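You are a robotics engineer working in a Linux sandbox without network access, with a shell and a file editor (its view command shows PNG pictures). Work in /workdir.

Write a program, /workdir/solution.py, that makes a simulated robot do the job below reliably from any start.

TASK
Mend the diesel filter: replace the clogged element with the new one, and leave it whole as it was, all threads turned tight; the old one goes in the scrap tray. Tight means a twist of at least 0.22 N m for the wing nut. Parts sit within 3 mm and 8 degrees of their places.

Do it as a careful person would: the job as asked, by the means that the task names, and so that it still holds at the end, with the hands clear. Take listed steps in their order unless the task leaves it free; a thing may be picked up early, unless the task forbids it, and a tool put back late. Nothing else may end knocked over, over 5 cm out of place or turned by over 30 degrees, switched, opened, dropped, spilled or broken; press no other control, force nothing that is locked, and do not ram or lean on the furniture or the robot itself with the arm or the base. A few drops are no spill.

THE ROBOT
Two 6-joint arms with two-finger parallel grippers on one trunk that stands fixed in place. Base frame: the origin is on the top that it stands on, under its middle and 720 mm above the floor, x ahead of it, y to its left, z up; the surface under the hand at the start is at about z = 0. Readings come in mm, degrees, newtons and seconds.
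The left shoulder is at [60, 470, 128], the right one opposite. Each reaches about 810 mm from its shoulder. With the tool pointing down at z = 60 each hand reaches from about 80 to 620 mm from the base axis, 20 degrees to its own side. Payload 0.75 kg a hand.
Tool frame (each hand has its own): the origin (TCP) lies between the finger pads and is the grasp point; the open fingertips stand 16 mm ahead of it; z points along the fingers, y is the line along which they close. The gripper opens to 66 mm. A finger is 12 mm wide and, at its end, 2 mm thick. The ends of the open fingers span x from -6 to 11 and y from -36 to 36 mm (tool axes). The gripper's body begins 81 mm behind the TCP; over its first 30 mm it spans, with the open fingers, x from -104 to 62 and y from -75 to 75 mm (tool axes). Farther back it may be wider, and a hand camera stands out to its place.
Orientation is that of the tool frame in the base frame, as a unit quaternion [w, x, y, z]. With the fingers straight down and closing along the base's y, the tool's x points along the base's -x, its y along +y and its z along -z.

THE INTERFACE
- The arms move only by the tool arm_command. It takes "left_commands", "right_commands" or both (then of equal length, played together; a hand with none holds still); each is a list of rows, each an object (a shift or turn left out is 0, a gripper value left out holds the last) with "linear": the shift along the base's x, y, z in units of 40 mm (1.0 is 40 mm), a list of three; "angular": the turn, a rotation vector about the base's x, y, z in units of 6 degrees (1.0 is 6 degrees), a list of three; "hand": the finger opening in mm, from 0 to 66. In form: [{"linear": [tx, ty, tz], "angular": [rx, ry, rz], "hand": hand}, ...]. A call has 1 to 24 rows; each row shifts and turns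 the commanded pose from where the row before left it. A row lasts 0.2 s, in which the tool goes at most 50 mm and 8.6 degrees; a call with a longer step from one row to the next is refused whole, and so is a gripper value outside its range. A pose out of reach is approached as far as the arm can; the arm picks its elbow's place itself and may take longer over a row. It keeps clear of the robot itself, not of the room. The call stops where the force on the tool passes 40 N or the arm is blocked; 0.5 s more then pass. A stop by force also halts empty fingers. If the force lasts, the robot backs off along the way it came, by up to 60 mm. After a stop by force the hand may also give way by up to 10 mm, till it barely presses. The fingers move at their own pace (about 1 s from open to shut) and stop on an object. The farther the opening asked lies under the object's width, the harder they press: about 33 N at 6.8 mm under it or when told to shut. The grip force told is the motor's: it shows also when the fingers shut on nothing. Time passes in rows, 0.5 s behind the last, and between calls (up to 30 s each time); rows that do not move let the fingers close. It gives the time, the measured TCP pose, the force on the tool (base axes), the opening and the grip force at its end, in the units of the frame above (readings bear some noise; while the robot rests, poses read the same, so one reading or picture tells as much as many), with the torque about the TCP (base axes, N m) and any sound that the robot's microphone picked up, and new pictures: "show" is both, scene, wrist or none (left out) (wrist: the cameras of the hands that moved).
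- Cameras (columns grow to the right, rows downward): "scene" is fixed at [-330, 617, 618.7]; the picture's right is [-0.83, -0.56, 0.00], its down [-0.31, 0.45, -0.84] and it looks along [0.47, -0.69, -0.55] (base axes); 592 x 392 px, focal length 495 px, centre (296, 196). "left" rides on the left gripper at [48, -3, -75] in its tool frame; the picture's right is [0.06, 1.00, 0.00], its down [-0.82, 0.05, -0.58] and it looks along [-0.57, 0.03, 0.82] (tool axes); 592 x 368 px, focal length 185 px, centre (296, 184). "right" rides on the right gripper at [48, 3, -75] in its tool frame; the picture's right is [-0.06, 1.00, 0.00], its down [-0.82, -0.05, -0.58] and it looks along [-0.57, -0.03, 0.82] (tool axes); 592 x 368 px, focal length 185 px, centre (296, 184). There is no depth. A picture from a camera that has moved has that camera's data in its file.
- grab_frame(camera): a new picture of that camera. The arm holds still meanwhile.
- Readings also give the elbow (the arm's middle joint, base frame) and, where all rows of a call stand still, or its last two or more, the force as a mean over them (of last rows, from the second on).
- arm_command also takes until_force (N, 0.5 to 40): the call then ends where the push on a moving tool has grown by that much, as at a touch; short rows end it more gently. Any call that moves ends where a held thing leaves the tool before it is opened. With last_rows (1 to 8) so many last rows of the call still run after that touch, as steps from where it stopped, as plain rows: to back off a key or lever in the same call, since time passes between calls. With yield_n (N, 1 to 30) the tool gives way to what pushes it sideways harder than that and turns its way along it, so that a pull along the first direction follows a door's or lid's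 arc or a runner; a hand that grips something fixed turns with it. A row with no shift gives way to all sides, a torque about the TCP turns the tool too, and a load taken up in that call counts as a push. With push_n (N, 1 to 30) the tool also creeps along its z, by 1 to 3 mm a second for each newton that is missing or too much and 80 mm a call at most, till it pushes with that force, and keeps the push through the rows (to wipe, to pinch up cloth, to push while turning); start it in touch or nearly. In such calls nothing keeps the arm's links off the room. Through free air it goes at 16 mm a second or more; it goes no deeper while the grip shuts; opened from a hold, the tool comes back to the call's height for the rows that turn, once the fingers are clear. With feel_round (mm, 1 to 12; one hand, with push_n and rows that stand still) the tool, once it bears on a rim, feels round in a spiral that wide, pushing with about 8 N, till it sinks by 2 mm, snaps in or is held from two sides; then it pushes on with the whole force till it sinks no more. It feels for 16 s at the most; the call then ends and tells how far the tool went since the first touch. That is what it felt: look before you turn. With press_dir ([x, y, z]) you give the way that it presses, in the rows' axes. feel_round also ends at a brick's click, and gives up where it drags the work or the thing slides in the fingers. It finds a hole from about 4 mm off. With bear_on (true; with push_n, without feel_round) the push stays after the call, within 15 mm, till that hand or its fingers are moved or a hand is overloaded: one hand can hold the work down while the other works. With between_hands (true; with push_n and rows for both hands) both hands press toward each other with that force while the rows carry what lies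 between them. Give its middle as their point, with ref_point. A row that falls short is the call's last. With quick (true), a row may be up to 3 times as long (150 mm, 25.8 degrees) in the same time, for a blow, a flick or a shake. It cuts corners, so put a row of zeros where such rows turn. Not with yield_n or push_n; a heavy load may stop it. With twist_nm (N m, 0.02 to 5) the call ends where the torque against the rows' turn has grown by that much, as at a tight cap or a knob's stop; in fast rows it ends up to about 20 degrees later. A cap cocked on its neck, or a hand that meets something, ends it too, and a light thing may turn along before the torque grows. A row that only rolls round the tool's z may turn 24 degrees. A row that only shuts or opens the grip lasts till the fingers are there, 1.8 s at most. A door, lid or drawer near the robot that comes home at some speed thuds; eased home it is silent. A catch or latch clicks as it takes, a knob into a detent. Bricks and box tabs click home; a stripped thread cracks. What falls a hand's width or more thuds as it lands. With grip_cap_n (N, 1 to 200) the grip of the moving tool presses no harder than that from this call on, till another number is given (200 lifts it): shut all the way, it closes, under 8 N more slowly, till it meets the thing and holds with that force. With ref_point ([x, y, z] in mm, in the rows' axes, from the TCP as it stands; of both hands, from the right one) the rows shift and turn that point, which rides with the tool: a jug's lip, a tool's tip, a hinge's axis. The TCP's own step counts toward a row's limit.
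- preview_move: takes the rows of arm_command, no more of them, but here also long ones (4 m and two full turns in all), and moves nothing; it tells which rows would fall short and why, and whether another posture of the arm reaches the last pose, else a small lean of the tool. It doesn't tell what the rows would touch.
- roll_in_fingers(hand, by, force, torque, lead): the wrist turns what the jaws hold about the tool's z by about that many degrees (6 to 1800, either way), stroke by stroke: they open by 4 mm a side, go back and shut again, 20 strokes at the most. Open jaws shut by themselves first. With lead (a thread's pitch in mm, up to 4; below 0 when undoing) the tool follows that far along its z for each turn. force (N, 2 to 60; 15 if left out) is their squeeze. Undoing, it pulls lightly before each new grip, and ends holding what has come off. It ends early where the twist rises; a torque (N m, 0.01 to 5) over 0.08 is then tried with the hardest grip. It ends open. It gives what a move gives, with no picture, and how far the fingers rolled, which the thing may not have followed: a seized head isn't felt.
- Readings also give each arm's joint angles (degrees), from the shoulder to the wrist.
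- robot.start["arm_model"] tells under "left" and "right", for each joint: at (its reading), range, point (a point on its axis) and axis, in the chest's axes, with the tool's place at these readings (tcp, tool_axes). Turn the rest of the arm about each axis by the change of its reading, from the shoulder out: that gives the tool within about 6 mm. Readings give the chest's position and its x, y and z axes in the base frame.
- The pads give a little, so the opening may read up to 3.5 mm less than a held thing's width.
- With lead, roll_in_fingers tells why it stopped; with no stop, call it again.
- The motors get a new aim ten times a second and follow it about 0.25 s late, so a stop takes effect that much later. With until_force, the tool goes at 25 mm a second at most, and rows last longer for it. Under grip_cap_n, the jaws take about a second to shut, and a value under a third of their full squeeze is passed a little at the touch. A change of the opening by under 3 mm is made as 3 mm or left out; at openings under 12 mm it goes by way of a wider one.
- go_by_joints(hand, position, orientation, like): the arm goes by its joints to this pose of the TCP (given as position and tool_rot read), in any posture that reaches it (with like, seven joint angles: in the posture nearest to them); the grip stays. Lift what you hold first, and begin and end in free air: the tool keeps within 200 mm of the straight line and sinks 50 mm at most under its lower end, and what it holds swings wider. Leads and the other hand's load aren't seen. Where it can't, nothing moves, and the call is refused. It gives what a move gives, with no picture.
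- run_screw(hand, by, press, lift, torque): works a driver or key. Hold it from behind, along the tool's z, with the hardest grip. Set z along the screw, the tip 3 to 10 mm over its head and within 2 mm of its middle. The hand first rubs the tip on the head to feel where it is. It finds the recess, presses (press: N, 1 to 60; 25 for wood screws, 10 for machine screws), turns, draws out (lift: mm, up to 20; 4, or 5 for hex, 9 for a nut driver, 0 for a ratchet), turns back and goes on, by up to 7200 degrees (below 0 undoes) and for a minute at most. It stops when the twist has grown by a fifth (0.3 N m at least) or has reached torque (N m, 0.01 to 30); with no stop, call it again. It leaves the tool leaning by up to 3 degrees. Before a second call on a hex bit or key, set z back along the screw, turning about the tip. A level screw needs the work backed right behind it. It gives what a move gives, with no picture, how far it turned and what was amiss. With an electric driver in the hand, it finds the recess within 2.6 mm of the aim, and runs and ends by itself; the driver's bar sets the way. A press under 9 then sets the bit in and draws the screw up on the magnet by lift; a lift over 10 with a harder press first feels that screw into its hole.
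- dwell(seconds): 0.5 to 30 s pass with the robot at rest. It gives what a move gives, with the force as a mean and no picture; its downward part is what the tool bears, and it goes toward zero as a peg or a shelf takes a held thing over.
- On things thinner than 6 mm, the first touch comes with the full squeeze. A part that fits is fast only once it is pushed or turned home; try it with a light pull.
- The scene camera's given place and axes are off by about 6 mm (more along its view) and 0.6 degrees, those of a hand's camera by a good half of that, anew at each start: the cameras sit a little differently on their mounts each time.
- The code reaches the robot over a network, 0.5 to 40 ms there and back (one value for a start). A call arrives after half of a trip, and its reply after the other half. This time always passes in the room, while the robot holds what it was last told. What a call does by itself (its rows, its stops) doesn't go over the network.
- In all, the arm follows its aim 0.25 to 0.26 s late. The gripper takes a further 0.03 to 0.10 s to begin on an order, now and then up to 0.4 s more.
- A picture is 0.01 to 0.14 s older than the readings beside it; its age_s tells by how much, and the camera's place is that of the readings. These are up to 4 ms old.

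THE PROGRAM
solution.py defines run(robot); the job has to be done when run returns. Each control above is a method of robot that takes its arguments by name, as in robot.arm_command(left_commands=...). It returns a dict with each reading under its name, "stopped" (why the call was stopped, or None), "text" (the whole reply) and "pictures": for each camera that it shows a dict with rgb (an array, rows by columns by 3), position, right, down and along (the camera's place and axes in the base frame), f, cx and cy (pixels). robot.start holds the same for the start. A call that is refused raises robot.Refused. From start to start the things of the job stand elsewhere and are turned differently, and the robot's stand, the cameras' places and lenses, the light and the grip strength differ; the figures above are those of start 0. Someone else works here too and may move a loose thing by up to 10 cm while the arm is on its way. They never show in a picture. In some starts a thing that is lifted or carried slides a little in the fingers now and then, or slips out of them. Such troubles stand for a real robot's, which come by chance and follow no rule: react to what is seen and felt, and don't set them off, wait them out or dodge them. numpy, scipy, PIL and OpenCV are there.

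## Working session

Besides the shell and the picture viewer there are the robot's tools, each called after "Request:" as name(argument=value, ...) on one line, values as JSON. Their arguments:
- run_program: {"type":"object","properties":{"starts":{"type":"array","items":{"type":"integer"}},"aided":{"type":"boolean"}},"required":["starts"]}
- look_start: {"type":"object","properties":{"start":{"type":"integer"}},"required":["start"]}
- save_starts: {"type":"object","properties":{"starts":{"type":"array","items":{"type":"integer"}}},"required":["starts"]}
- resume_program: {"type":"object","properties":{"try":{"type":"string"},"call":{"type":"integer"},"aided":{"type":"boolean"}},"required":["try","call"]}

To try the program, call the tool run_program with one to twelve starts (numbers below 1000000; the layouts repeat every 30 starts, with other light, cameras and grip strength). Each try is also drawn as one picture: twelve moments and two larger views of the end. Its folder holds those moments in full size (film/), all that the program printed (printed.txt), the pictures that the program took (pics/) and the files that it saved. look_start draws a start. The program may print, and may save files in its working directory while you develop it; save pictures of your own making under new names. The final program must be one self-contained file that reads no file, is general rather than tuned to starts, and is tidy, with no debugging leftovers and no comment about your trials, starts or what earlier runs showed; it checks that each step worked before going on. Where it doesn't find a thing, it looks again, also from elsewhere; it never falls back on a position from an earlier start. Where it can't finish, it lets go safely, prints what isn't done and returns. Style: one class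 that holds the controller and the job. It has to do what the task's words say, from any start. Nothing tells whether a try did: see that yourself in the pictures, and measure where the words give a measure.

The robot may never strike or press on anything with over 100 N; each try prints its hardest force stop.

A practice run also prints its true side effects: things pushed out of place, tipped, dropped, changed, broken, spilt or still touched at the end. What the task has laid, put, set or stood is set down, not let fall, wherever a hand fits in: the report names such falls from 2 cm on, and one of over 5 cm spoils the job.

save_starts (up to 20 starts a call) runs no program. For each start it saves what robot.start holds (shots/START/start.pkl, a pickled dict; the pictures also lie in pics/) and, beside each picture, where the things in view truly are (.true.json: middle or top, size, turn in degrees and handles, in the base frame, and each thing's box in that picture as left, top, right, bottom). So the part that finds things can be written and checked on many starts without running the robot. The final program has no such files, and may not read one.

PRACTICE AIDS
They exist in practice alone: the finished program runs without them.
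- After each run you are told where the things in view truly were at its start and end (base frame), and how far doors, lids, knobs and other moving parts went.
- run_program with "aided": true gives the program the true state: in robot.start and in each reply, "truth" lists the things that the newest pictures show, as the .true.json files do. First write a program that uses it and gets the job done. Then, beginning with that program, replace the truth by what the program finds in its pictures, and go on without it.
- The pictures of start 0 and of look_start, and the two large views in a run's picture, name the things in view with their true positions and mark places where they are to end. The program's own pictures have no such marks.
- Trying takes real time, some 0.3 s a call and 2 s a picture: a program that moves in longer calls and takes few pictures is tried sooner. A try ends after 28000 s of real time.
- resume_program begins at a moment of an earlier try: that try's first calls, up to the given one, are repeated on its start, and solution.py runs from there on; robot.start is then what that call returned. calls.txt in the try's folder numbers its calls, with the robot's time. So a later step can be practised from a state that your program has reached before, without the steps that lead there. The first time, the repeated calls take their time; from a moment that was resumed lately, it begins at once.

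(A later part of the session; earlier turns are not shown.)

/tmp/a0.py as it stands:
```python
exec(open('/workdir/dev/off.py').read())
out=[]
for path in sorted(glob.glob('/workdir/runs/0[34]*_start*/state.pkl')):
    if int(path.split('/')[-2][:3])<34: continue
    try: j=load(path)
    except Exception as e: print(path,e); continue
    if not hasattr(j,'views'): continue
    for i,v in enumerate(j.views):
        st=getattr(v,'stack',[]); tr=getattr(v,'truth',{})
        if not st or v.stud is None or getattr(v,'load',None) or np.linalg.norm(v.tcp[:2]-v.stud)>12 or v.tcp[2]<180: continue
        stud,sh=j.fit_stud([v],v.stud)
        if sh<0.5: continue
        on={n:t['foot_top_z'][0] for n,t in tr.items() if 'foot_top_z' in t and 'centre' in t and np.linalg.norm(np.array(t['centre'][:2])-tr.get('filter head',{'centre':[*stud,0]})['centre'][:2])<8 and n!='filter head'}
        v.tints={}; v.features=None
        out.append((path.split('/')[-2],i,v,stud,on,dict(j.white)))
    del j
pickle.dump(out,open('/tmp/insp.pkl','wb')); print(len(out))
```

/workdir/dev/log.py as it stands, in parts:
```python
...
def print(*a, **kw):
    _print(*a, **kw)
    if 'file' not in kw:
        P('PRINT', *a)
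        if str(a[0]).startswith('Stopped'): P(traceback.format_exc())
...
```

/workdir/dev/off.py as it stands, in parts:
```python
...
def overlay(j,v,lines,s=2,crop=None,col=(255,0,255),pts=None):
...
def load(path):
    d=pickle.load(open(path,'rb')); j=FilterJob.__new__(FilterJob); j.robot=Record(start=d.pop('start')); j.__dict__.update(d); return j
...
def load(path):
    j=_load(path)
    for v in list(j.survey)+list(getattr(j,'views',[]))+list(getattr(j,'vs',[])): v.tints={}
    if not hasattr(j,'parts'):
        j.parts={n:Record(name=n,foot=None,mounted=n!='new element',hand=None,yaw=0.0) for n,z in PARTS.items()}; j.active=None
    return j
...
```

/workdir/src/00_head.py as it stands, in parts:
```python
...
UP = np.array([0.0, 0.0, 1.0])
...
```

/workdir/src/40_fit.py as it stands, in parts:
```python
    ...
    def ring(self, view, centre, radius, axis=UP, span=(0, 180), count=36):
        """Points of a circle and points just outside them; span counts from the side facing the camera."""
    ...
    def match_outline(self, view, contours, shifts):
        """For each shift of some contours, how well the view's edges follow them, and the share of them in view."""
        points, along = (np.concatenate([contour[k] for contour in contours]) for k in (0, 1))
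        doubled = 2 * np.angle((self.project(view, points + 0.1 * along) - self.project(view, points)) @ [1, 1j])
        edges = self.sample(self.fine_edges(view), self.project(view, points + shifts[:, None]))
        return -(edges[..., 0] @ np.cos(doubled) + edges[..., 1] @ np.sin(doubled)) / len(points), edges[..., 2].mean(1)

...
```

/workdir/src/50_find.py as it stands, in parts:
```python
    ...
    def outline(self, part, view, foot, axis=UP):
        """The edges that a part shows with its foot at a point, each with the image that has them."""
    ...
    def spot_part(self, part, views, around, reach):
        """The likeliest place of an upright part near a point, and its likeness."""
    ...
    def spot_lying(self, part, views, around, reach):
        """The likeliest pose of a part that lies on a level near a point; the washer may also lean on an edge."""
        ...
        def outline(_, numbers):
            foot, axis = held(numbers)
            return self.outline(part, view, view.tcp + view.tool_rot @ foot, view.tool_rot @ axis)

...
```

Request:
run_program(starts=[25,46,72,131,132,133,134,135], aided=true)

```text
start 25: the program ran to its end; ended at 957 s after 823 calls; force stops 0; side effects: none; picture: runs/043_start25/film.png
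truly, at the start (base frame, mm): filter head middle [167.0, -54.0, 72.0], turned 95.0 degrees; new element middle [138.0, -226.0, 39.0], turned 24.0 degrees; filter cover middle [167.0, -54.0, 87.0], turned 95.0 degrees; copper washer middle [167.0, -54.0, 135.0], turned 95.0 degrees; wing nut middle [167.0, -54.0, 147.0], turned 95.0 degrees; scrap top [117.0, 226.0, 4.0], turned 58.0 degrees; filter board middle [137.0, -286.0, 11.0], turned 84.0 degrees; scrap tray middle [117.0, 226.0, 18.0], turned 58.0 degrees
truly, at the end (base frame, mm): filter head middle [166.0, -56.0, 72.0], turned 95.0 degrees; filter cover middle [167.0, -55.0, 87.0], turned 95.0 degrees; copper washer middle [167.0, -56.0, 135.0], turned 99.0 degrees; wing nut middle [166.0, -56.0, 147.0], turned -154.0 degrees; clogged element middle [116.0, 224.0, 34.0], turned 129.0 degrees; filter board middle [137.0, -286.0, 11.0], turned 84.0 degrees; scrap tray middle [117.0, 226.0, 18.0], turned 58.0 degrees
The filter is mended and the old element is in the scrap tray.

start 46: the program ran to its end; ended at 1638 s after 1201 calls; force stops 0; side effects: none; picture: runs/043_start46/film.png
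truly, at the start (base frame, mm): filter head middle [129.0, 14.0, 72.0], turned -101.0 degrees; new element middle [92.0, 222.0, 39.0], turned -74.0 degrees; filter cover middle [129.0, 14.0, 87.0], turned -101.0 degrees; copper washer middle [129.0, 14.0, 135.0], turned -101.0 degrees; wing nut middle [129.0, 14.0, 147.0], turned -101.0 degrees; scrap top [45.0, -200.0, 4.0], turned -83.0 degrees; leaflet middle [374.0, -16.0, 133.0], turned -96.0 degrees; scrap tray middle [45.0, -200.0, 18.0], turned -83.0 degrees; filter board middle [28.0, 265.0, 11.0], turned -72.0 degrees
truly, at the end (base frame, mm): filter head middle [129.0, 17.0, 72.0], turned -101.0 degrees; filter cover middle [129.0, 17.0, 87.0], turned -101.0 degrees; copper washer middle [129.0, 17.0, 135.0], turned -105.0 degrees; wing nut middle [129.0, 17.0, 147.0], turned 4.0 degrees; clogged element middle [45.0, -200.0, 34.0], turned -119.0 degrees; scrap top [45.0, -200.0, 4.0], turned -83.0 degrees; filter board middle [28.0, 265.0, 11.0], turned -72.0 degrees; scrap tray middle [45.0, -200.0, 18.0], turned -83.0 degrees; thick short bolt middle [452.0, 469.0, 11.0], turned 67.0 degrees; thin short bolt middle [478.0, 505.0, 9.0], turned 105.0 degrees; big nut middle [469.0, 521.0, 9.0], turned -70.0 degrees; leaflet middle [374.0, -16.0, 133.0], turned -96.0 degrees; ball stud middle [544.0, 512.0, 16.0], turned to -0.0 degrees (shut 0.0, open 22.0)
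truly, parts that move: ball stud turns from 0 (shut) to 22 (open) degrees: -0 at the start, -0 to -0 on the way, -0 at the end
Trying again: the spring is not on its seat.
Trying again: the spring has left the fingers.
The filter is mended and the old element is in the scrap tray.

start 72: the program ran to its end; ended at 1009 s after 838 calls; force stops 0; side effects: none; picture: runs/043_start72/film.png
truly, at the start (base frame, mm): filter head middle [153.0, -33.0, 72.0], turned 112.0 degrees; new element middle [133.0, -282.0, 39.0], turned -57.0 degrees; filter cover middle [153.0, -33.0, 87.0], turned 112.0 degrees; wing nut middle [153.0, -33.0, 147.0], turned 112.0 degrees; scrap top [191.0, 182.0, 4.0], turned 66.0 degrees; scrap tray middle [191.0, 182.0, 18.0], turned 66.0 degrees; filter board middle [179.0, -266.0, 11.0], turned 95.0 degrees
truly, at the end (base frame, mm): filter head middle [153.0, -34.0, 72.0], turned 112.0 degrees; filter cover middle [153.0, -34.0, 87.0], turned 112.0 degrees; wing nut middle [153.0, -34.0, 147.0], turned -157.0 degrees; clogged element middle [193.0, 179.0, 34.0], turned 134.0 degrees; filter board middle [179.0, -266.0, 11.0], turned 95.0 degrees; scrap tray middle [191.0, 182.0, 18.0], turned 66.0 degrees
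truly, parts that move: ball stud turns from 0 (shut) to 22 (open) degrees: -0 at the start, -0 to -0 on the way, -0 at the end
Trying again: the new element does not stand where it should.
The filter is mended and the old element is in the scrap tray.

start 131: the program ran to its end; ended at 1022 s after 842 calls; force stops 0; side effects: none; picture: runs/043_start131/film.png
truly, at the start (base frame, mm): filter head middle [183.0, -7.0, 72.0], turned -128.0 degrees; new element middle [85.0, 219.0, 39.0], turned 37.0 degrees; filter cover middle [183.0, -7.0, 87.0], turned -128.0 degrees; wing nut middle [183.0, -7.0, 147.0], turned -128.0 degrees; scrap top [134.0, -229.0, 4.0], turned -92.0 degrees; leaflet middle [423.0, -28.0, 133.0], turned -89.0 degrees; scrap tray middle [134.0, -229.0, 18.0], turned -92.0 degrees; thick short bolt middle [502.0, 419.0, 11.0], turned 67.0 degrees; big nut middle [519.0, 471.0, 9.0], turned -70.0 degrees; thin short bolt middle [528.0, 455.0, 9.0], turned 105.0 degrees; ball stud middle [594.0, 462.0, 16.0], turned to -0.0 degrees (shut 0.0, open 22.0); filter board middle [134.0, 218.0, 11.0], turned -107.0 degrees; ball joint middle [630.0, 447.0, 14.0], turned 122.0 degrees
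truly, at the end (base frame, mm): filter head middle [183.0, -9.0, 72.0], turned -128.0 degrees; filter cover middle [184.0, -9.0, 87.0], turned -129.0 degrees; copper washer middle [183.0, -9.0, 135.0], turned 54.0 degrees; wing nut middle [183.0, -9.0, 147.0], turned 26.0 degrees; clogged element middle [133.0, -229.0, 34.0], turned 165.0 degrees; scrap top [134.0, -229.0, 4.0], turned -92.0 degrees; scrap tray middle [134.0, -229.0, 18.0], turned -92.0 degrees; filter board middle [134.0, 218.0, 11.0], turned -107.0 degrees; thick short bolt middle [502.0, 419.0, 11.0], turned 67.0 degrees; leaflet middle [423.0, -28.0, 133.0], turned -89.0 degrees; thin short bolt middle [528.0, 455.0, 9.0], turned 105.0 degrees; big nut middle [519.0, 471.0, 9.0], turned -70.0 degrees
truly, parts that move: ball stud turns from 0 (shut) to 22 (open) degrees: -0 at the start, -0 to -0 on the way, -0 at the end
Trying again: the fingers did not shut on the washer.
The filter is mended and the old element is in the scrap tray.

start 132: the program ran to its end; ended at 907 s after 788 calls; force stops 0; side effects: none; picture: runs/043_start132/film.png
truly, at the start (base frame, mm): filter head middle [153.0, -33.0, 72.0], turned 112.0 degrees; new element middle [133.0, -282.0, 39.0], turned -57.0 degrees; filter cover middle [153.0, -33.0, 87.0], turned 112.0 degrees; copper washer middle [153.0, -33.0, 135.0], turned 112.0 degrees; scrap top [191.0, 182.0, 4.0], turned 66.0 degrees; scrap tray middle [191.0, 182.0, 18.0], turned 66.0 degrees; filter board middle [179.0, -266.0, 11.0], turned 95.0 degrees
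truly, at the end (base frame, mm): filter head middle [153.0, -35.0, 72.0], turned 112.0 degrees; filter cover middle [153.0, -35.0, 87.0], turned 96.0 degrees; wing nut middle [153.0, -35.0, 147.0], turned -157.0 degrees; clogged element middle [193.0, 182.0, 34.0], turned 141.0 degrees; scrap top [191.0, 182.0, 4.0], turned 66.0 degrees; filter board middle [179.0, -266.0, 11.0], turned 95.0 degrees; scrap tray middle [191.0, 182.0, 18.0], turned 66.0 degrees
truly, parts that move: ball stud turns from 0 (shut) to 22 (open) degrees: -0 at the start, -0 to -0 on the way, -0 at the end
The filter is mended and the old element is in the scrap tray.

start 133: the program ran to its end; ended at 1039 s after 862 calls; force stops 0; side effects: none; picture: runs/043_start133/film.png
truly, at the start (base frame, mm): filter head middle [185.0, -17.0, 72.0], turned 90.0 degrees; new element middle [146.0, -275.0, 39.0], turned -157.0 degrees; filter cover middle [185.0, -17.0, 87.0], turned 90.0 degrees; copper washer middle [185.0, -17.0, 135.0], turned 90.0 degrees; wing nut middle [185.0, -17.0, 147.0], turned 90.0 degrees; scrap top [186.0, 160.0, 4.0], turned 90.0 degrees; scrap tray middle [186.0, 160.0, 18.0], turned 90.0 degrees; filter board middle [157.0, -248.0, 11.0], turned 75.0 degrees
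truly, at the end (base frame, mm): filter head middle [184.0, -21.0, 72.0], turned 90.0 degrees; filter cover middle [184.0, -21.0, 87.0], turned 91.0 degrees; copper washer middle [184.0, -21.0, 135.0], turned 84.0 degrees; wing nut middle [184.0, -21.0, 147.0], turned -159.0 degrees; clogged element middle [183.0, 159.0, 34.0], turned 7.0 degrees; scrap top [186.0, 160.0, 4.0], turned 90.0 degrees; filter board middle [157.0, -248.0, 11.0], turned 75.0 degrees; scrap tray middle [186.0, 160.0, 18.0], turned 90.0 degrees
Trying again: the spring does not stand where it should.
The filter is mended and the old element is in the scrap tray.

start 134: the program ran to its end; ended at 1163 s after 947 calls; force stops 0; side effects: none; picture: runs/043_start134/film.png
truly, at the start (base frame, mm): filter head middle [202.0, -1.0, 72.0], turned -137.0 degrees; new element middle [146.0, 219.0, 39.0], turned 19.0 degrees; filter cover middle [202.0, -1.0, 87.0], turned -137.0 degrees; copper washer middle [202.0, -1.0, 135.0], turned -137.0 degrees; wing nut middle [202.0, -1.0, 147.0], turned -137.0 degrees; scrap top [127.0, -266.0, 4.0], turned -73.0 degrees; leaflet middle [473.0, -74.0, 133.0], turned -102.0 degrees; scrap tray middle [127.0, -266.0, 18.0], turned -73.0 degrees; filter board middle [104.0, 225.0, 11.0], turned -82.0 degrees; pebble middle [611.0, -347.0, 4.0], turned -13.0 degrees
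truly, at the end (base frame, mm): filter head middle [202.0, -2.0, 72.0], turned -137.0 degrees; filter cover middle [201.0, -3.0, 87.0], turned -131.0 degrees; copper washer middle [202.0, -1.0, 135.0], turned -143.0 degrees; wing nut middle [202.0, -2.0, 147.0], turned -157.0 degrees; clogged element middle [126.0, -264.0, 34.0], turned -169.0 degrees; scrap top [127.0, -266.0, 4.0], turned -73.0 degrees; scrap tray middle [127.0, -266.0, 18.0], turned -73.0 degrees; filter board middle [104.0, 225.0, 11.0], turned -82.0 degrees; thick short bolt middle [502.0, 419.0, 11.0], turned 67.0 degrees; leaflet middle [473.0, -74.0, 133.0], turned -102.0 degrees; thin short bolt middle [528.0, 455.0, 9.0], turned 105.0 degrees; big nut middle [519.0, 471.0, 9.0], turned -70.0 degrees
truly, parts that move: ball stud turns from 0 (shut) to 22 (open) degrees: -0 at the start, -0 to -0 on the way, -0 at the end
Trying again: the spring does not stand where it should.
Trying again: the washer has left the fingers.
Trying again: the fingers did not shut on the washer.
The filter is mended and the old element is in the scrap tray.

start 135: the program ran to its end; ended at 924 s after 810 calls; force stops 0; side effects: none; picture: runs/043_start135/film.png
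truly, at the start (base frame, mm): filter head middle [236.0, 0.0, 72.0], turned -81.0 degrees; new element middle [138.0, 183.0, 39.0], turned -130.0 degrees; filter cover middle [236.0, 0.0, 87.0], turned -81.0 degrees; copper washer middle [236.0, 0.0, 135.0], turned -81.0 degrees; wing nut middle [236.0, 0.0, 147.0], turned -81.0 degrees; scrap top [115.0, -196.0, 4.0], turned -69.0 degrees; leaflet middle [467.0, -82.0, 133.0], turned -79.0 degrees; scrap tray middle [115.0, -196.0, 18.0], turned -69.0 degrees; filter board middle [96.0, 215.0, 11.0], turned -74.0 degrees
truly, at the end (base frame, mm): filter head middle [234.0, 5.0, 72.0], turned -81.0 degrees; filter cover middle [234.0, 4.0, 87.0], turned -81.0 degrees; copper washer middle [233.0, 6.0, 135.0], turned -92.0 degrees; wing nut middle [234.0, 5.0, 147.0], turned 1.0 degrees; clogged element middle [115.0, -196.0, 34.0], turned -102.0 degrees; scrap top [115.0, -196.0, 4.0], turned -69.0 degrees; scrap tray middle [115.0, -196.0, 18.0], turned -69.0 degrees; filter board middle [96.0, 215.0, 11.0], turned -74.0 degrees; thick short bolt middle [502.0, 419.0, 11.0], turned 67.0 degrees; leaflet middle [467.0, -82.0, 133.0], turned -79.0 degrees; thin short bolt middle [528.0, 455.0, 9.0], turned 105.0 degrees; big nut middle [519.0, 471.0, 9.0], turned -70.0 degrees
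truly, parts that move: ball stud turns from 0 (shut) to 22 (open) degrees: -0 at the start, -0 to -0 on the way, -0 at the end
The filter is mended and the old element is in the scrap tray.
```

```bash
cd /workdir; grep -h RSS runs/043_start46/out.txt | tr '\n' ' '; for s in 46 72 131 133 134; do echo; echo == $s; grep -n -B7 "Trying again" runs/043_start$s/out.txt | cut -c1-250 | sed -E 's/ +/ /g; s/head [^;]*; //' ; done
```

```text
RSS 144 cpu 3 RSS 246 cpu 13 RSS 280 cpu 14 RSS 306 cpu 25 RSS 314 cpu 28 RSS 301 cpu 31 RSS 441 cpu 56 RSS 444 cpu 77 RSS 443 cpu 82 RSS 456 cpu 104 RSS 443 cpu 106 RSS 444 cpu 108 
== 46
278- view 51 call 471 tcp [122.41 20.25 188.77] | new [129, 17, 70] y-118 t0; spring [128, 17, 110] y-99 t0; cover [192, -159, 47] y-115 t0; washer [200, 289, 2] y-118 t0; nut [213, 194, 11] y-61 t0; clo [45, -200, 34
279- fit_stud ([123.03 18.98]) -> ([123.03 18.98], 0.75) 
280- > look_round (right, [123.03 18.98]) [call 471, 587 s]
281- view 52 call 477 tcp [129.62 15.49 188.89] | new [129, 17, 70] y-118 t0; spring [128, 17, 110] y-99 t0; cover [192, -159, 47] y-115 t0; washer [200, 289, 2] y-118 t0; nut [213, 194, 11] y-61 t0; clo [45, -200, 
282- view 53 call 483 tcp [123.72 27.92 189.5 ] | new [129, 17, 70] y-118 t0; spring [128, 17, 110] y-99 t0; cover [192, -159, 47] y-115 t0; washer [200, 289, 2] y-118 t0; nut [213, 194, 11] y-61 t0; clo [45, -200, 
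283- view 54 call 489 tcp [139.52 -54.5 190.16] | new [129, 17, 70] y-118 t0; spring [128, 17, 110] y-99 t0; cover [192, -159, 47] y-115 t0; washer [200, 289, 2] y-118 t0; nut [213, 194, 11] y-61 t0; clo [45, -200, 
284- inspect -> False 
285:PRINT Trying again: the spring is not on its seat.
--
342- view 74 call 634 tcp [127.52 170.34 74.8 ] | new [129, 17, 70] y-118 t0; spring [128, 170, 10] y-36 t0; cover [192, -159, 47] y-115 t0; washer [200, 289, 2] y-118 t0; nut [213, 194, 11] y-61 t0; clo [45, -200, 34
343- pose 1.95 [127.2 169.3] L0 axis [0. 0. 1.]
344- fit_part (spring, [127.24 169.33 -0. ]) -> [125.4 169.61 -0. ] 
345- > grasp (left, spring, R) [call 634, 861 s]
346- poise (left, [125.4 169.61 41. ], R) -> None | n4 at [125.19 169.83 40.81] F [0.3, -1.0, 2.1] w 34.1 g 0 miss [-0.22 0.22 -0.19]
347- sink (left, 21.00) -> False | n2 at [125.95 169.21 21.32] F [0.3, -0.5, 1.9] w 34.1 g 0
348- shut_on (left, spring) -> None | n1 at [125.47 170.29 20.01] F [1.3, -1.0, 4.0] w 15.3 g 32
349:PRINT Trying again: the spring has left the fingers.

== 72
226- find_tray -> False 
227-> mount (new element) [call 344, 446 s]
228- > fetch (right, new element) [call 344, 446 s]
229- plan_grip (right, new element) -> (R, 100.00) | n0 at [ 236.2 -335.53 296.49] F [0.1, -0.8, 0.0] w 34.6 g 0
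230- view 44 call 350 tcp [ 132.79 -277.08 190.37] | new [133, -282, 39] y-57 t0; spring [-50, -267, 10] y139 t0; cover [60, 202, 47] y131 t0; washer [21, -233, 2] y122 t0; nut [57, -148, 11] y-105 t0; clo [193, 179, 
231- view 45 call 353 tcp [ 133.06 -276.62 124.26] | new [194, -290, 39] y-59 t0; spring [-50, -267, 10] y139 t0; cover [60, 202, 47] y131 t0; washer [21, -233, 2] y122 t0; nut [57, -148, 11] y-105 t0; clo [193, 179, 
232- pose 0.52 [ 128.2 -273.9] L9 axis [-0.1 0.99 0. ]
233:PRINT Trying again: the new element does not stand where it should.

== 131
315- view 57 call 561 tcp [ 247.27 -311.3 58.99] | new [184, -7, 70] y45 t0; cover [184, -8, 87] y-129 t0; washer [253, -310, 2] y154 t0; nut [254, -142, 11] y-92 t0; clo [133, -229, 34] y165 t0
316- pose 1.85 [ 246.9 -311.9] L0 axis [0. 0. 1.]
317- fit_part (washer, [ 246.88 -311.89 -0. ]) -> [ 247.54 -311.9 -0. ] 
318- > grasp (right, washer, R) [call 561, 681 s]
319- poise (right, [ 247.54 -311.9 25. ], R) -> None | n6 at [ 247.95 -311.55 24.82] F [0.3, 1.0, 2.4] w 40.0 g 0 miss [ 0.41 0.35 -0.18]
320- sink (right, 21.00) -> False | n1 at [ 247.47 -312.65 21.32] F [0.2, -0.3, 2.4] w 40.0 g 0
321- sink (right, 10.00) -> True | n5 at [ 247.84 -312.91 16.7 ] F [-1.6, 1.1, 11.5] w 40.0 g 0
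322:PRINT Trying again: the fingers did not shut on the washer.

== 133
254-> mount (spring) [call 429, 533 s]
255- > fetch (left, spring) [call 429, 533 s]
256- plan_grip (left, spring) -> (R, 0.00) | n0 at [234.43 335.95 297.95] F [0.4, 0.2, -0.1] w 62.0 g 0
257- view 48 call 435 tcp [ 45.25 240.4 189.53] | new [184, -19, 70] y-149 t0; spring [49, 245, 10] y72 t0; cover [228, 316, 47] y108 t0; washer [60, 173, 2] y157 t0; nut [34, -151, 11] y-118 t0; clo [183, 159, 34] y7 
258-RSS 319 cpu 24
259- view 49 call 438 tcp [ 43.21 239.72 73.86] | new [184, -19, 70] y-149 t0; spring [110, 320, 10] y73 t0; cover [228, 316, 47] y108 t0; washer [60, 173, 2] y157 t0; nut [34, -151, 11] y-118 t0; clo [183, 159, 34] y7
260- pose 0.45 [ 52.1 243.5] L0 axis [0. 0. 1.]
261:PRINT Trying again: the spring does not stand where it should.

== 134
244- inspect -> True 
245-> mount (spring) [call 407, 506 s]
246- > fetch (left, spring) [call 407, 506 s]
247- plan_grip (left, spring) -> (R, 0.00) | n0 at [204.59 -6.04 189.45] F [2.3, -10.1, 2.5] w 62.1 g 0
248- view 47 call 411 tcp [268.87 132.8 190.12] | new [201, -3, 70] y17 t0; spring [266, 135, 10] y-127 t0; cover [271, -273, 47] y-168 t0; washer [102, -117, 2] y104 t0; nut [258, -141, 11] y-34 t0; clo [126, -264, 3
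249- view 48 call 414 tcp [269.01 133.01 73.2 ] | new [201, -3, 70] y17 t0; spring [335, 195, 10] y-121 t0; cover [271, -273, 47] y-168 t0; washer [102, -117, 2] y104 t0; nut [258, -141, 11] y-34 t0; clo [126, -264, 3
250- pose 0.58 [268.2 128.2] L0 axis [0. 0. 1.]
251:PRINT Trying again: the spring does not stand where it should.
--
339- sink (right, 10.00) -> True | n6 at [ 103.64 -119.83 15.58] F [-0.1, -1.3, 8.9] w 40.0 g 0
340- shut_on (right, washer) -> None | n1 at [ 104.25 -119.13 15.88] F [-0.7, -5.1, 1.2] w 21.4 g 24
341- > find_tip (right, R) [call 616, 775 s]
342- HELD washer thought 173.1 true 171.0 tilt 2
343- view 68 call 621 tcp [204.52 -6.13 189.02] | new [201, -3, 70] y17 t0; spring [201, -3, 110] y-105 t0; cover [202, -2, 87] y-138 t0; washer [203, -4, 173] y-130 t2; nut [258, -141, 11] y-34 t0
344- fit_held (view, washer) -> ([ 1.14 -0.29 16.02], [-0. 0. -1.], 0.65) 
345- fit_stud ([203.75 -4.85]) -> ([203.63 -4.83], 0.95) 
346:PRINT Trying again: the washer has left the fingers.
--
353-> mount (washer) [call 629, 790 s]
354- > take_off (right, washer) [call 629, 790 s]
355- view 70 call 634 tcp [203.82 -5.61 189.34] | new [201, -3, 70] y17 t0; spring [201, -3, 110] y-105 t0; cover [202, -2, 87] y-138 t0; washer [203, -3, 141] y-127 t38; nut [258, -141, 11] y-34 t0
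356- fit_stud ([203.88 -4.74]) -> ([203.75 -4.53], 0.93) 
357- > grasp (right, washer, R) [call 634, 793 s]
358- poise (right, [203.75 -4.53 159. ], R) -> None | n2 at [203.92 -4.67 157.24] F [1.1, 4.9, 2.1] w 40.0 g 0 miss [ 0.17 -0.14 -1.76]
359- sink (right, 150.00) -> False | n2 at [203.6 -3.98 149.02] F [1.1, 2.2, 3.2] w 40.0 g 0
360:PRINT Trying again: the fingers did not shut on the washer.
```

```bash
cd /workdir; sed -n 360,400p runs/043_start134/out.txt | cut -c1-250 | sed -E 's/ +/ /g; s/head [^;]*; //; s/new [^;]*; //; s/spring \[[^;]*; //' ; echo; sed -n 322,345p runs/043_start131/out.txt | grep -v "pose 0"| cut -c1-250 | sed -E 's/ +/ /g; s/head [^;]*; //; s/new [^;]*; //; s/spring \[[^;]*; //'; cat > /tmp/a.py <<'E'
exec(open('/workdir/dev/off.py').read())
def tr(run,a,b,h):
    j=load('/workdir/runs/%s/state.pkl'%run)
    for t in j.trace[a:b]: print(t['n'],t['tool'],t['rows'],'%.1f'%t['time_s'],t[h+'_position'],t[h+'_force'],t[h+'_gripper_width'],t[h+'_gripper_force'],t['stack'][-1:])
tr('043_start131',568,580,'right'); print(); tr('043_start46',638,646,'left'); print(); tr('043_start134',618,626,'right')
E
python3 /tmp/a.py
```

```text
PRINT Trying again: the fingers did not shut on the washer.
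> recover (washer) [call 639, 798 s]
 !! call 640 ['heard: thud']
 > inspect (right, washer) [call 640, 800 s]
 view 71 call 645 tcp [203.8 -4.22 188.7 ] | cover [201, -3, 87] y-131 t0; washer [260, 157, 2] y-117 t0; nut [258, -141, 11] y-34 t0
 fit_stud ([203.75 -4.53]) -> ([203.66 -5.06], 0.90) 
 > look_round (right, [203.66 -5.06]) [call 645, 804 s]
 view 72 call 651 tcp [210.31 -9.49 189.03] | cover [201, -3, 87] y-131 t0; washer [260, 157, 2] y-117 t0; nut [258, -141, 11] y-34 t0; clo [126, -264, 34] y
 view 73 call 656 tcp [205.89 2.82 189.54] | cover [201, -3, 87] y-131 t0; washer [260, 157, 2] y-117 t0; nut [258, -141, 11] y-34 t0
 view 74 call 661 tcp [195.47 -5.36 189.53] | cover [201, -3, 87] y-131 t0; washer [260, 157, 2] y-117 t0; nut [258, -141, 11] y-34 t0; clo [126, -264, 34] y
 inspect -> False 
 > search (washer) [call 661, 823 s]
 > look_round (right, [203.75 -4.53]) [call 661, 823 s]
 view 75 call 667 tcp [209.62 -8.89 189.03] | cover [201, -3, 87] y-131 t0; washer [260, 157, 2] y-117 t0; nut [258, -141, 11] y-34 t0; clo [126, -264, 34] y
 view 76 call 672 tcp [205.67 3.63 188.33] | cover [201, -3, 87] y-131 t0; washer [260, 157, 2] y-117 t0; nut [258, -141, 11] y-34 t0
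 view 77 call 678 tcp [195.16 -5.26 189.92] | cover [201, -3, 87] y-131 t0; washer [260, 157, 2] y-117 t0; nut [258, -141, 11] y-34 t0; clo [126, -264, 34] y
 guesses 1.76 [262. 153.] L0 up; 0.81 [270. 49.] L0 lies; 0.67 [241. 110.] L0 lies
 > look_round (left, [262.25 153.47], 48) [call 678, 847 s]
 view 78 call 686 tcp [254.99 152.19 57.24] | cover [201, -3, 87] y-131 t0; washer [260, 157, 2] y-117 t0; nut [258, -141, 11] y-34 t0; clo [126, -264, 34] y-169 t0
RSS 433 cpu 58
 view 79 call 692 tcp [266.61 147.54 56.12] | cover [201, -3, 87] y-131 t0; washer [260, 157, 2] y-117 t0; nut [258, -141, 11] y-34 t0; clo [126, -264, 34] y-169 t0
 view 80 call 698 tcp [268.49 160.56 58.1 ] | cover [201, -3, 87] y-131 t0; washer [260, 157, 2] y-117 t0; nut [258, -141, 11] y-34 t0; clo [126, -264, 34] y-169 t0
 pose 1.70 [264.4 153.5] L0 axis [0. 0. 1.]
 fit_part (washer, [264.35 153.47 0. ]) -> [263.9 153.52 0. ] 
 plan_grip (left, washer) -> (R, 2.25) | n0 at [268.49 160.56 58.1 ] F [1.3, -0.4, 2.9] w 65.7 g 0
 handy (washer) -> True 
> mount (washer) [call 698, 892 s]
 > fetch (left, washer) [call 698, 892 s]
 plan_grip (left, washer) -> (R, 2.25) | n0 at [268.49 160.56 58.1 ] F [1.3, -0.4, 2.9] w 65.7 g 0
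 view 81 call 703 tcp [264.15 154.34 189.53] | cover [201, -3, 87] y-131 t0; washer [260, 157, 2] y-117 t0; nut [258, -141, 11] y-34 t0; clo [126, -264, 34] y-169 t0
 view 82 call 706 tcp [264.02 153.59 58.5 ] | cover [201, -3, 87] y-131 t0; washer [260, 157, 2] y-117 t0; nut [258, -141, 11] y-34 t0; clo [126, -264, 34] y-169 t0
 pose 1.72 [263.9 153.5] L0 axis [0. 0. 1.]
 fit_part (washer, [263.9 153.52 0. ]) -> [264.15 153.21 0. ] 
 > grasp (left, washer, R) [call 706, 905 s]
 poise (left, [264.15 153.21 25. ], R) -> None | n6 at [264.32 153.46 24.17] F [0.5, -0.6, 3.1] w 39.7 g 0 miss [ 0.17 0.25 -0.83]
 sink (left, 21.00) -> False | n2 at [264. 153.88 20.87] F [0.1, -0.7, 2.3] w 39.7 g 0
 sink (left, 10.00) -> True | n4 at [264.31 154.29 17.43] F [-0.5, 1.1, 10.5] w 39.8 g 0
 shut_on (left, washer) -> None | n1 at [264.55 154.79 17.57] F [2.2, -3.2, -0.9] w 21.4 g 24
 > find_tip (left, R) [call 721, 924 s]
 HELD washer thought 172.1 true 173.0 tilt 0
 view 83 call 725 tcp [203.27 -3.96 189.7 ] | cover [201, -3, 87] y-131 t0; washer [202, -2, 175] y-142 t0; nut [258, -141, 11] y-34 t0; clo [126, -264, 34] y-169 t0

PRINT Trying again: the fingers did not shut on the washer.
> recover (washer) [call 575, 694 s]
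 > search (washer) [call 576, 696 s]
 > look_round (right, [ 247.54 -311.9 ]) [call 576, 696 s]
 view 58 call 582 tcp [ 250.6 -319.74 190.18] | cover [184, -8, 87] y-129 t0; washer [221, -229, 2] y164 t0; nut [254, -142, 11] y-92 t0; clo [133, -229, 34] y165 t0
RSS 326 cpu 32
 view 59 call 587 tcp [ 252.67 -307.21 189.09] | cover [184, -8, 87] y-129 t0; washer [221, -229, 2] y164 t0; nut [254, -142, 11] y-92 t0; clo [133, -229, 34] y165 t0
 view 60 call 592 tcp [ 240.27 -308.51 189.33] | cover [184, -8, 87] y-129 t0; washer [221, -229, 2] y164 t0; nut [254, -142, 11] y-92 t0; clo [133, -229, 34] y165 t0
 guesses 1.91 [ 216. -230.] L0 up; 0.86 [ 362. -224.] L9 lies; 0.68 [ 237. -375.] L0 lies; 0.62 [ 215. -373.] L0 lies
 > look_round (right, [ 215.64 -229.9 ], 48) [call 592, 718 s]
 view 61 call 598 tcp [ 219.95 -237.28 58.25] | cover [184, -8, 87] y-129 t0; washer [221, -229, 2] y164 t0; nut [254, -142, 11] y-92 t0; clo [133, -229, 34] y165 t0
 view 62 call 604 tcp [ 219.32 -223.08 58.9 ] | cover [184, -8, 87] y-129 t0; washer [221, -229, 2] y164 t0; nut [254, -142, 11] y-92 t0; clo [133, -229, 34] y165 t0
 view 63 call 610 tcp [ 208.62 -227.77 59.08] | cover [184, -8, 87] y-129 t0; washer [221, -229, 2] y164 t0; nut [254, -142, 11] y-92 t0; clo [133, -229, 34] y165 t0
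 pose 1.78 [ 215.6 -230.6] L0 axis [0. 0. 1.]
 fit_part (washer, [ 215.64 -230.6 0. ]) -> [ 215.29 -230.4 0. ] 
 plan_grip (right, washer) -> (R, 157.10) | n0 at [ 208.62 -227.77 59.08] F [1.0, 0.4, 2.5] w 65.9 g 0
 handy (washer) -> True 
> mount (washer) [call 610, 767 s]
 > fetch (right, washer) [call 610, 767 s]
 plan_grip (right, washer) -> (R, 157.10) | n0 at [ 208.62 -227.77 59.08] F [1.0, 0.4, 2.5] w 65.9 g 0
 view 64 call 615 tcp [ 216.17 -230.3 190.35] | cover [184, -8, 87] y-129 t0; washer [221, -229, 2] y164 t0; nut [254, -142, 11] y-92 t0; clo [133, -229, 34] y165 t0
 view 65 call 618 tcp [ 215.74 -230.43 58. ] | cover [184, -8, 87] y-129 t0; washer [221, -229, 2] y164 t0; nut [254, -142, 11] y-92 t0; clo [133, -229, 34] y165 t0
 pose 1.86 [ 215.3 -230.4] L0 axis [0. 0. 1.]
 fit_part (washer, [ 215.29 -230.4 0. ]) -> [ 215.04 -230.27 0. ] 
569 arm_command 1 689.5 [250.9, -306.5, 19.6] [-0.2, 0.3, 2.6] 40.0 0.1 ['grasp(right, washer, R)']
570 arm_command 1 690.2 [251.2, -306.5, 18.3] [0.6, 0.8, 3.4] 40.0 0.0 ['grasp(right, washer, R)']
571 arm_command 1 691.0 [251.2, -306.6, 18.1] [0.1, 0.5, 2.3] 40.0 0.1 ['grasp(right, washer, R)']
572 arm_command 1 691.7 [251.3, -306.7, 17.3] [0.4, 0.4, 2.3] 40.0 0.0 ['grasp(right, washer, R)']
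573 arm_command 1 692.4 [251.9, -306.6, 16.5] [-1.6, 1.1, 11.5] 40.0 0.3 ['grasp(right, washer, R)']
574 arm_command 1 693.2 [252.0, -306.6, 16.5] [-3.1, -2.9, 1.8] 40.0 0.1 ['grasp(right, washer, R)']
575 arm_command 1 694.5 [252.2, -306.5, 16.7] [-0.7, -0.8, 0.1] 0.0 25.3 ['grasp(right, washer, R)']
576 arm_command 1 695.9 [252.3, -306.3, 16.8] [-0.4, -1.4, 1.6] 40.0 0.1 ['recover(washer)']
577 arm_command 20 700.5 [251.6, -306.5, 188.6] [0.8, 0.7, -2.9] 40.0 0.1 ['look_round(right, [ 247.54 -311.9 ])']
578 go_by_joints 0 701.2 [252.1, -306.2, 189.5] [0.7, -1.0, -3.8] 40.0 0.0 ['look_round(right, [ 247.54 -311.9 ])']
579 arm_command 10 703.9 [254.2, -312.5, 188.9] [2.0, 2.0, 1.1] 65.9 0.1 ['look_round(right, [ 247.54 -311.9 ])']
580 arm_command 1 704.7 [254.4, -312.9, 189.3] [1.1, 0.0, -2.4] 65.9 0.0 ['look_round(right, [ 247.54 -311.9 ])']

639 arm_command 5 867.0 [128.7, 173.0, 22.7] [0.1, -1.1, 2.9] 34.1 0.1 ['grasp(left, spring, R)']
640 arm_command 2 868.0 [129.1, 172.4, 18.5] [0.3, -0.5, 1.9] 34.1 0.0 ['grasp(left, spring, R)']
641 arm_command 1 868.9 [128.6, 173.5, 17.2] [1.3, -1.0, 4.0] 15.3 32.2 ['grasp(left, spring, R)']
642 arm_command 24 872.4 [129.8, 172.4, 98.2] [-0.3, 1.6, -0.5] 0.0 25.6 ['mount(spring)']
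643 dwell 0 873.9 [129.8, 172.4, 98.2] [-0.2, 0.3, -0.1] 0.0 25.5 ['mount(spring)']
644 arm_command 1 875.0 [129.8, 172.4, 98.2] [-0.3, 1.2, 0.3] 34.1 0.3 ['recover(spring)']
645 arm_command 12 878.0 [130.6, 169.5, 190.6] [1.0, -0.1, -3.4] 34.1 0.0 ['look_round(left, [125.73 169.74])']
646 go_by_joints 0 878.8 [130.6, 169.5, 190.9] [0.5, -5.3, 0.8] 34.1 0.0 ['look_round(left, [125.73 169.74])']

619 arm_command 18 781.0 [200.4, -5.0, 189.3] [-2.9, -7.9, -3.5] 21.3 23.5 ['find_tip(right, R)']
620 arm_command 1 781.8 [200.4, -4.8, 189.3] [-3.0, -8.6, -4.4] 21.3 23.8 ['find_tip(right, R)']Traceback (most recent call last):
  File "/tmp/a.py", line 5, in <module>
    tr('043_start131',568,580,'right'); print(); tr('043_start46',638,646,'left'); print(); tr('043_start134',618,626,'right')
                                                                                            ~~^^^^^^^^^^^^^^^^^^^^^^^^^^^^^^^^
  File "/tmp/a.py", line 4, in tr
    for t in j.trace[a:b]: print(t['n'],t['tool'],t['rows'],'%.1f'%t['time_s'],t[h+'_position'],t[h+'_force'],t[h+'_gripper_width'],t[h+'_gripper_force'],t['stack'][-1:])
                                                                   ~^^^^^^^^^^
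KeyError: 'time_s'
```

```bash
cd /workdir; sed -i 's/np.linalg.norm(v.tcp\[:2\]-v.stud)>12 or/np.linalg.norm(v.tcp[:2]-v.stud)>14 or/' /tmp/a0.py; python3 /tmp/a0.py; cat > /tmp/a.py <<'E'
exec(open('/workdir/dev/off.py').read())
j=load('/workdir/runs/043_start134/state.pkl'); D=pickle.load(open('/tmp/insp.pkl','rb'))
for i in (69,70):
    print(j.spot_part(j.parts['washer'],[j.views[i]],np.r_[203.7,-4.6,134],4), j.spot_lying(j.parts['washer'],[j.views[i]],np.r_[203.7,-4.6,134],6))
sh=np.array([(x,y,0) for x in np.arange(-2.4,2.5,.4) for y in np.arange(-2.4,2.5,.4) if np.hypot(x,y)<2.5])
part=j.parts['spring']; R={True:[],False:[]}
for run,i,v,stud,on,white in D:
    if 'filter cover' in on or not any('element' in n for n in on): continue
    j.white=white; v.tints={}
    l=j.spot_part(part,[v],np.r_[stud,part.seat],4)[1]
    f=np.r_[stud,100]
    cs=[c for _,c in j.outline(part,v,f)]
    m=j.match_outline(v,cs,sh)[0].max()
    m2=j.match_outline(v,[cs[0],cs[2]],sh)[0].max()
    m3=j.match_outline(v,[j.ring(v,f+18.5*UP,7.2,UP,(0,130),20),cs[0],cs[2]],sh)[0].max()
    m4=j.match_outline(v,[j.ring(v,f+18.5*UP,8.1,UP,(60,150),20),cs[2]],sh)[0].max()
    m5=j.match_outline(v,[j.ring(v,f+18.5*UP,8.1,UP,(60,150),20)],sh)[0].max()
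    R['filter spring' in on].append([l,m,m2,m3,m4,m5]); v.tints={}
for k in R:
    a=np.sort(np.array(R[k]),0); print(' ',k,len(a)); print(a[[0,1,2,len(a)//2,-3,-2,-1]])
ims=[]
for run,i,v,stud,on,white in D:
    if run in ('043_start46','042_start29') and 'filter cover' not in on and any('element' in n for n in on):
        ims.append(cv2.resize(overlay(j,v,[c[0] for _,c in j.outline(part,v,np.r_[stud,100])][:0],4,(np.r_[stud,110],35)),(200,200)))
cv2.imwrite('/tmp/m.png',np.vstack([np.hstack((ims+[np.zeros_like(ims[0])]*7)[k:k+7]) for k in range(0,len(ims),7)])[...,::-1])
E
python3 /tmp/a.py
```

```text
399
(array([206.5,  -3.2, 134. ]), 0.5190473198890686) namespace(odds=np.float64(1.1056772840942364), foot=array([202.88,  -6.73, 140.88]), axis=array([ 0.55, -0.18,  0.82]))
(array([206.5,  -3.2, 134. ]), 0.5252264738082886) namespace(odds=np.float64(1.140689173360177), foot=array([202.91,  -5.45, 140.88]), axis=array([ 0.52, -0.23,  0.82]))
  True 92
[[0.29 0.44 0.36 0.45 0.47 0.44]
 [0.34 0.45 0.41 0.47 0.47 0.49]
 [0.34 0.48 0.42 0.48 0.5  0.49]
 [0.5  0.57 0.55 0.61 0.68 0.65]
 [0.68 0.7  0.72 0.72 0.8  0.78]
 [0.69 0.73 0.73 0.73 0.81 0.79]
 [0.71 0.74 0.75 0.75 0.81 0.81]]
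  False 57
[[0.   0.21 0.11 0.09 0.15 0.08]
 [0.02 0.21 0.12 0.09 0.18 0.09]
 [0.04 0.22 0.12 0.1  0.19 0.1 ]
 [0.21 0.34 0.25 0.29 0.31 0.19]
 [0.39 0.42 0.38 0.46 0.44 0.26]
 [0.4  0.42 0.38 0.48 0.44 0.28]
 [0.41 0.43 0.41 0.49 0.45 0.29]]
```

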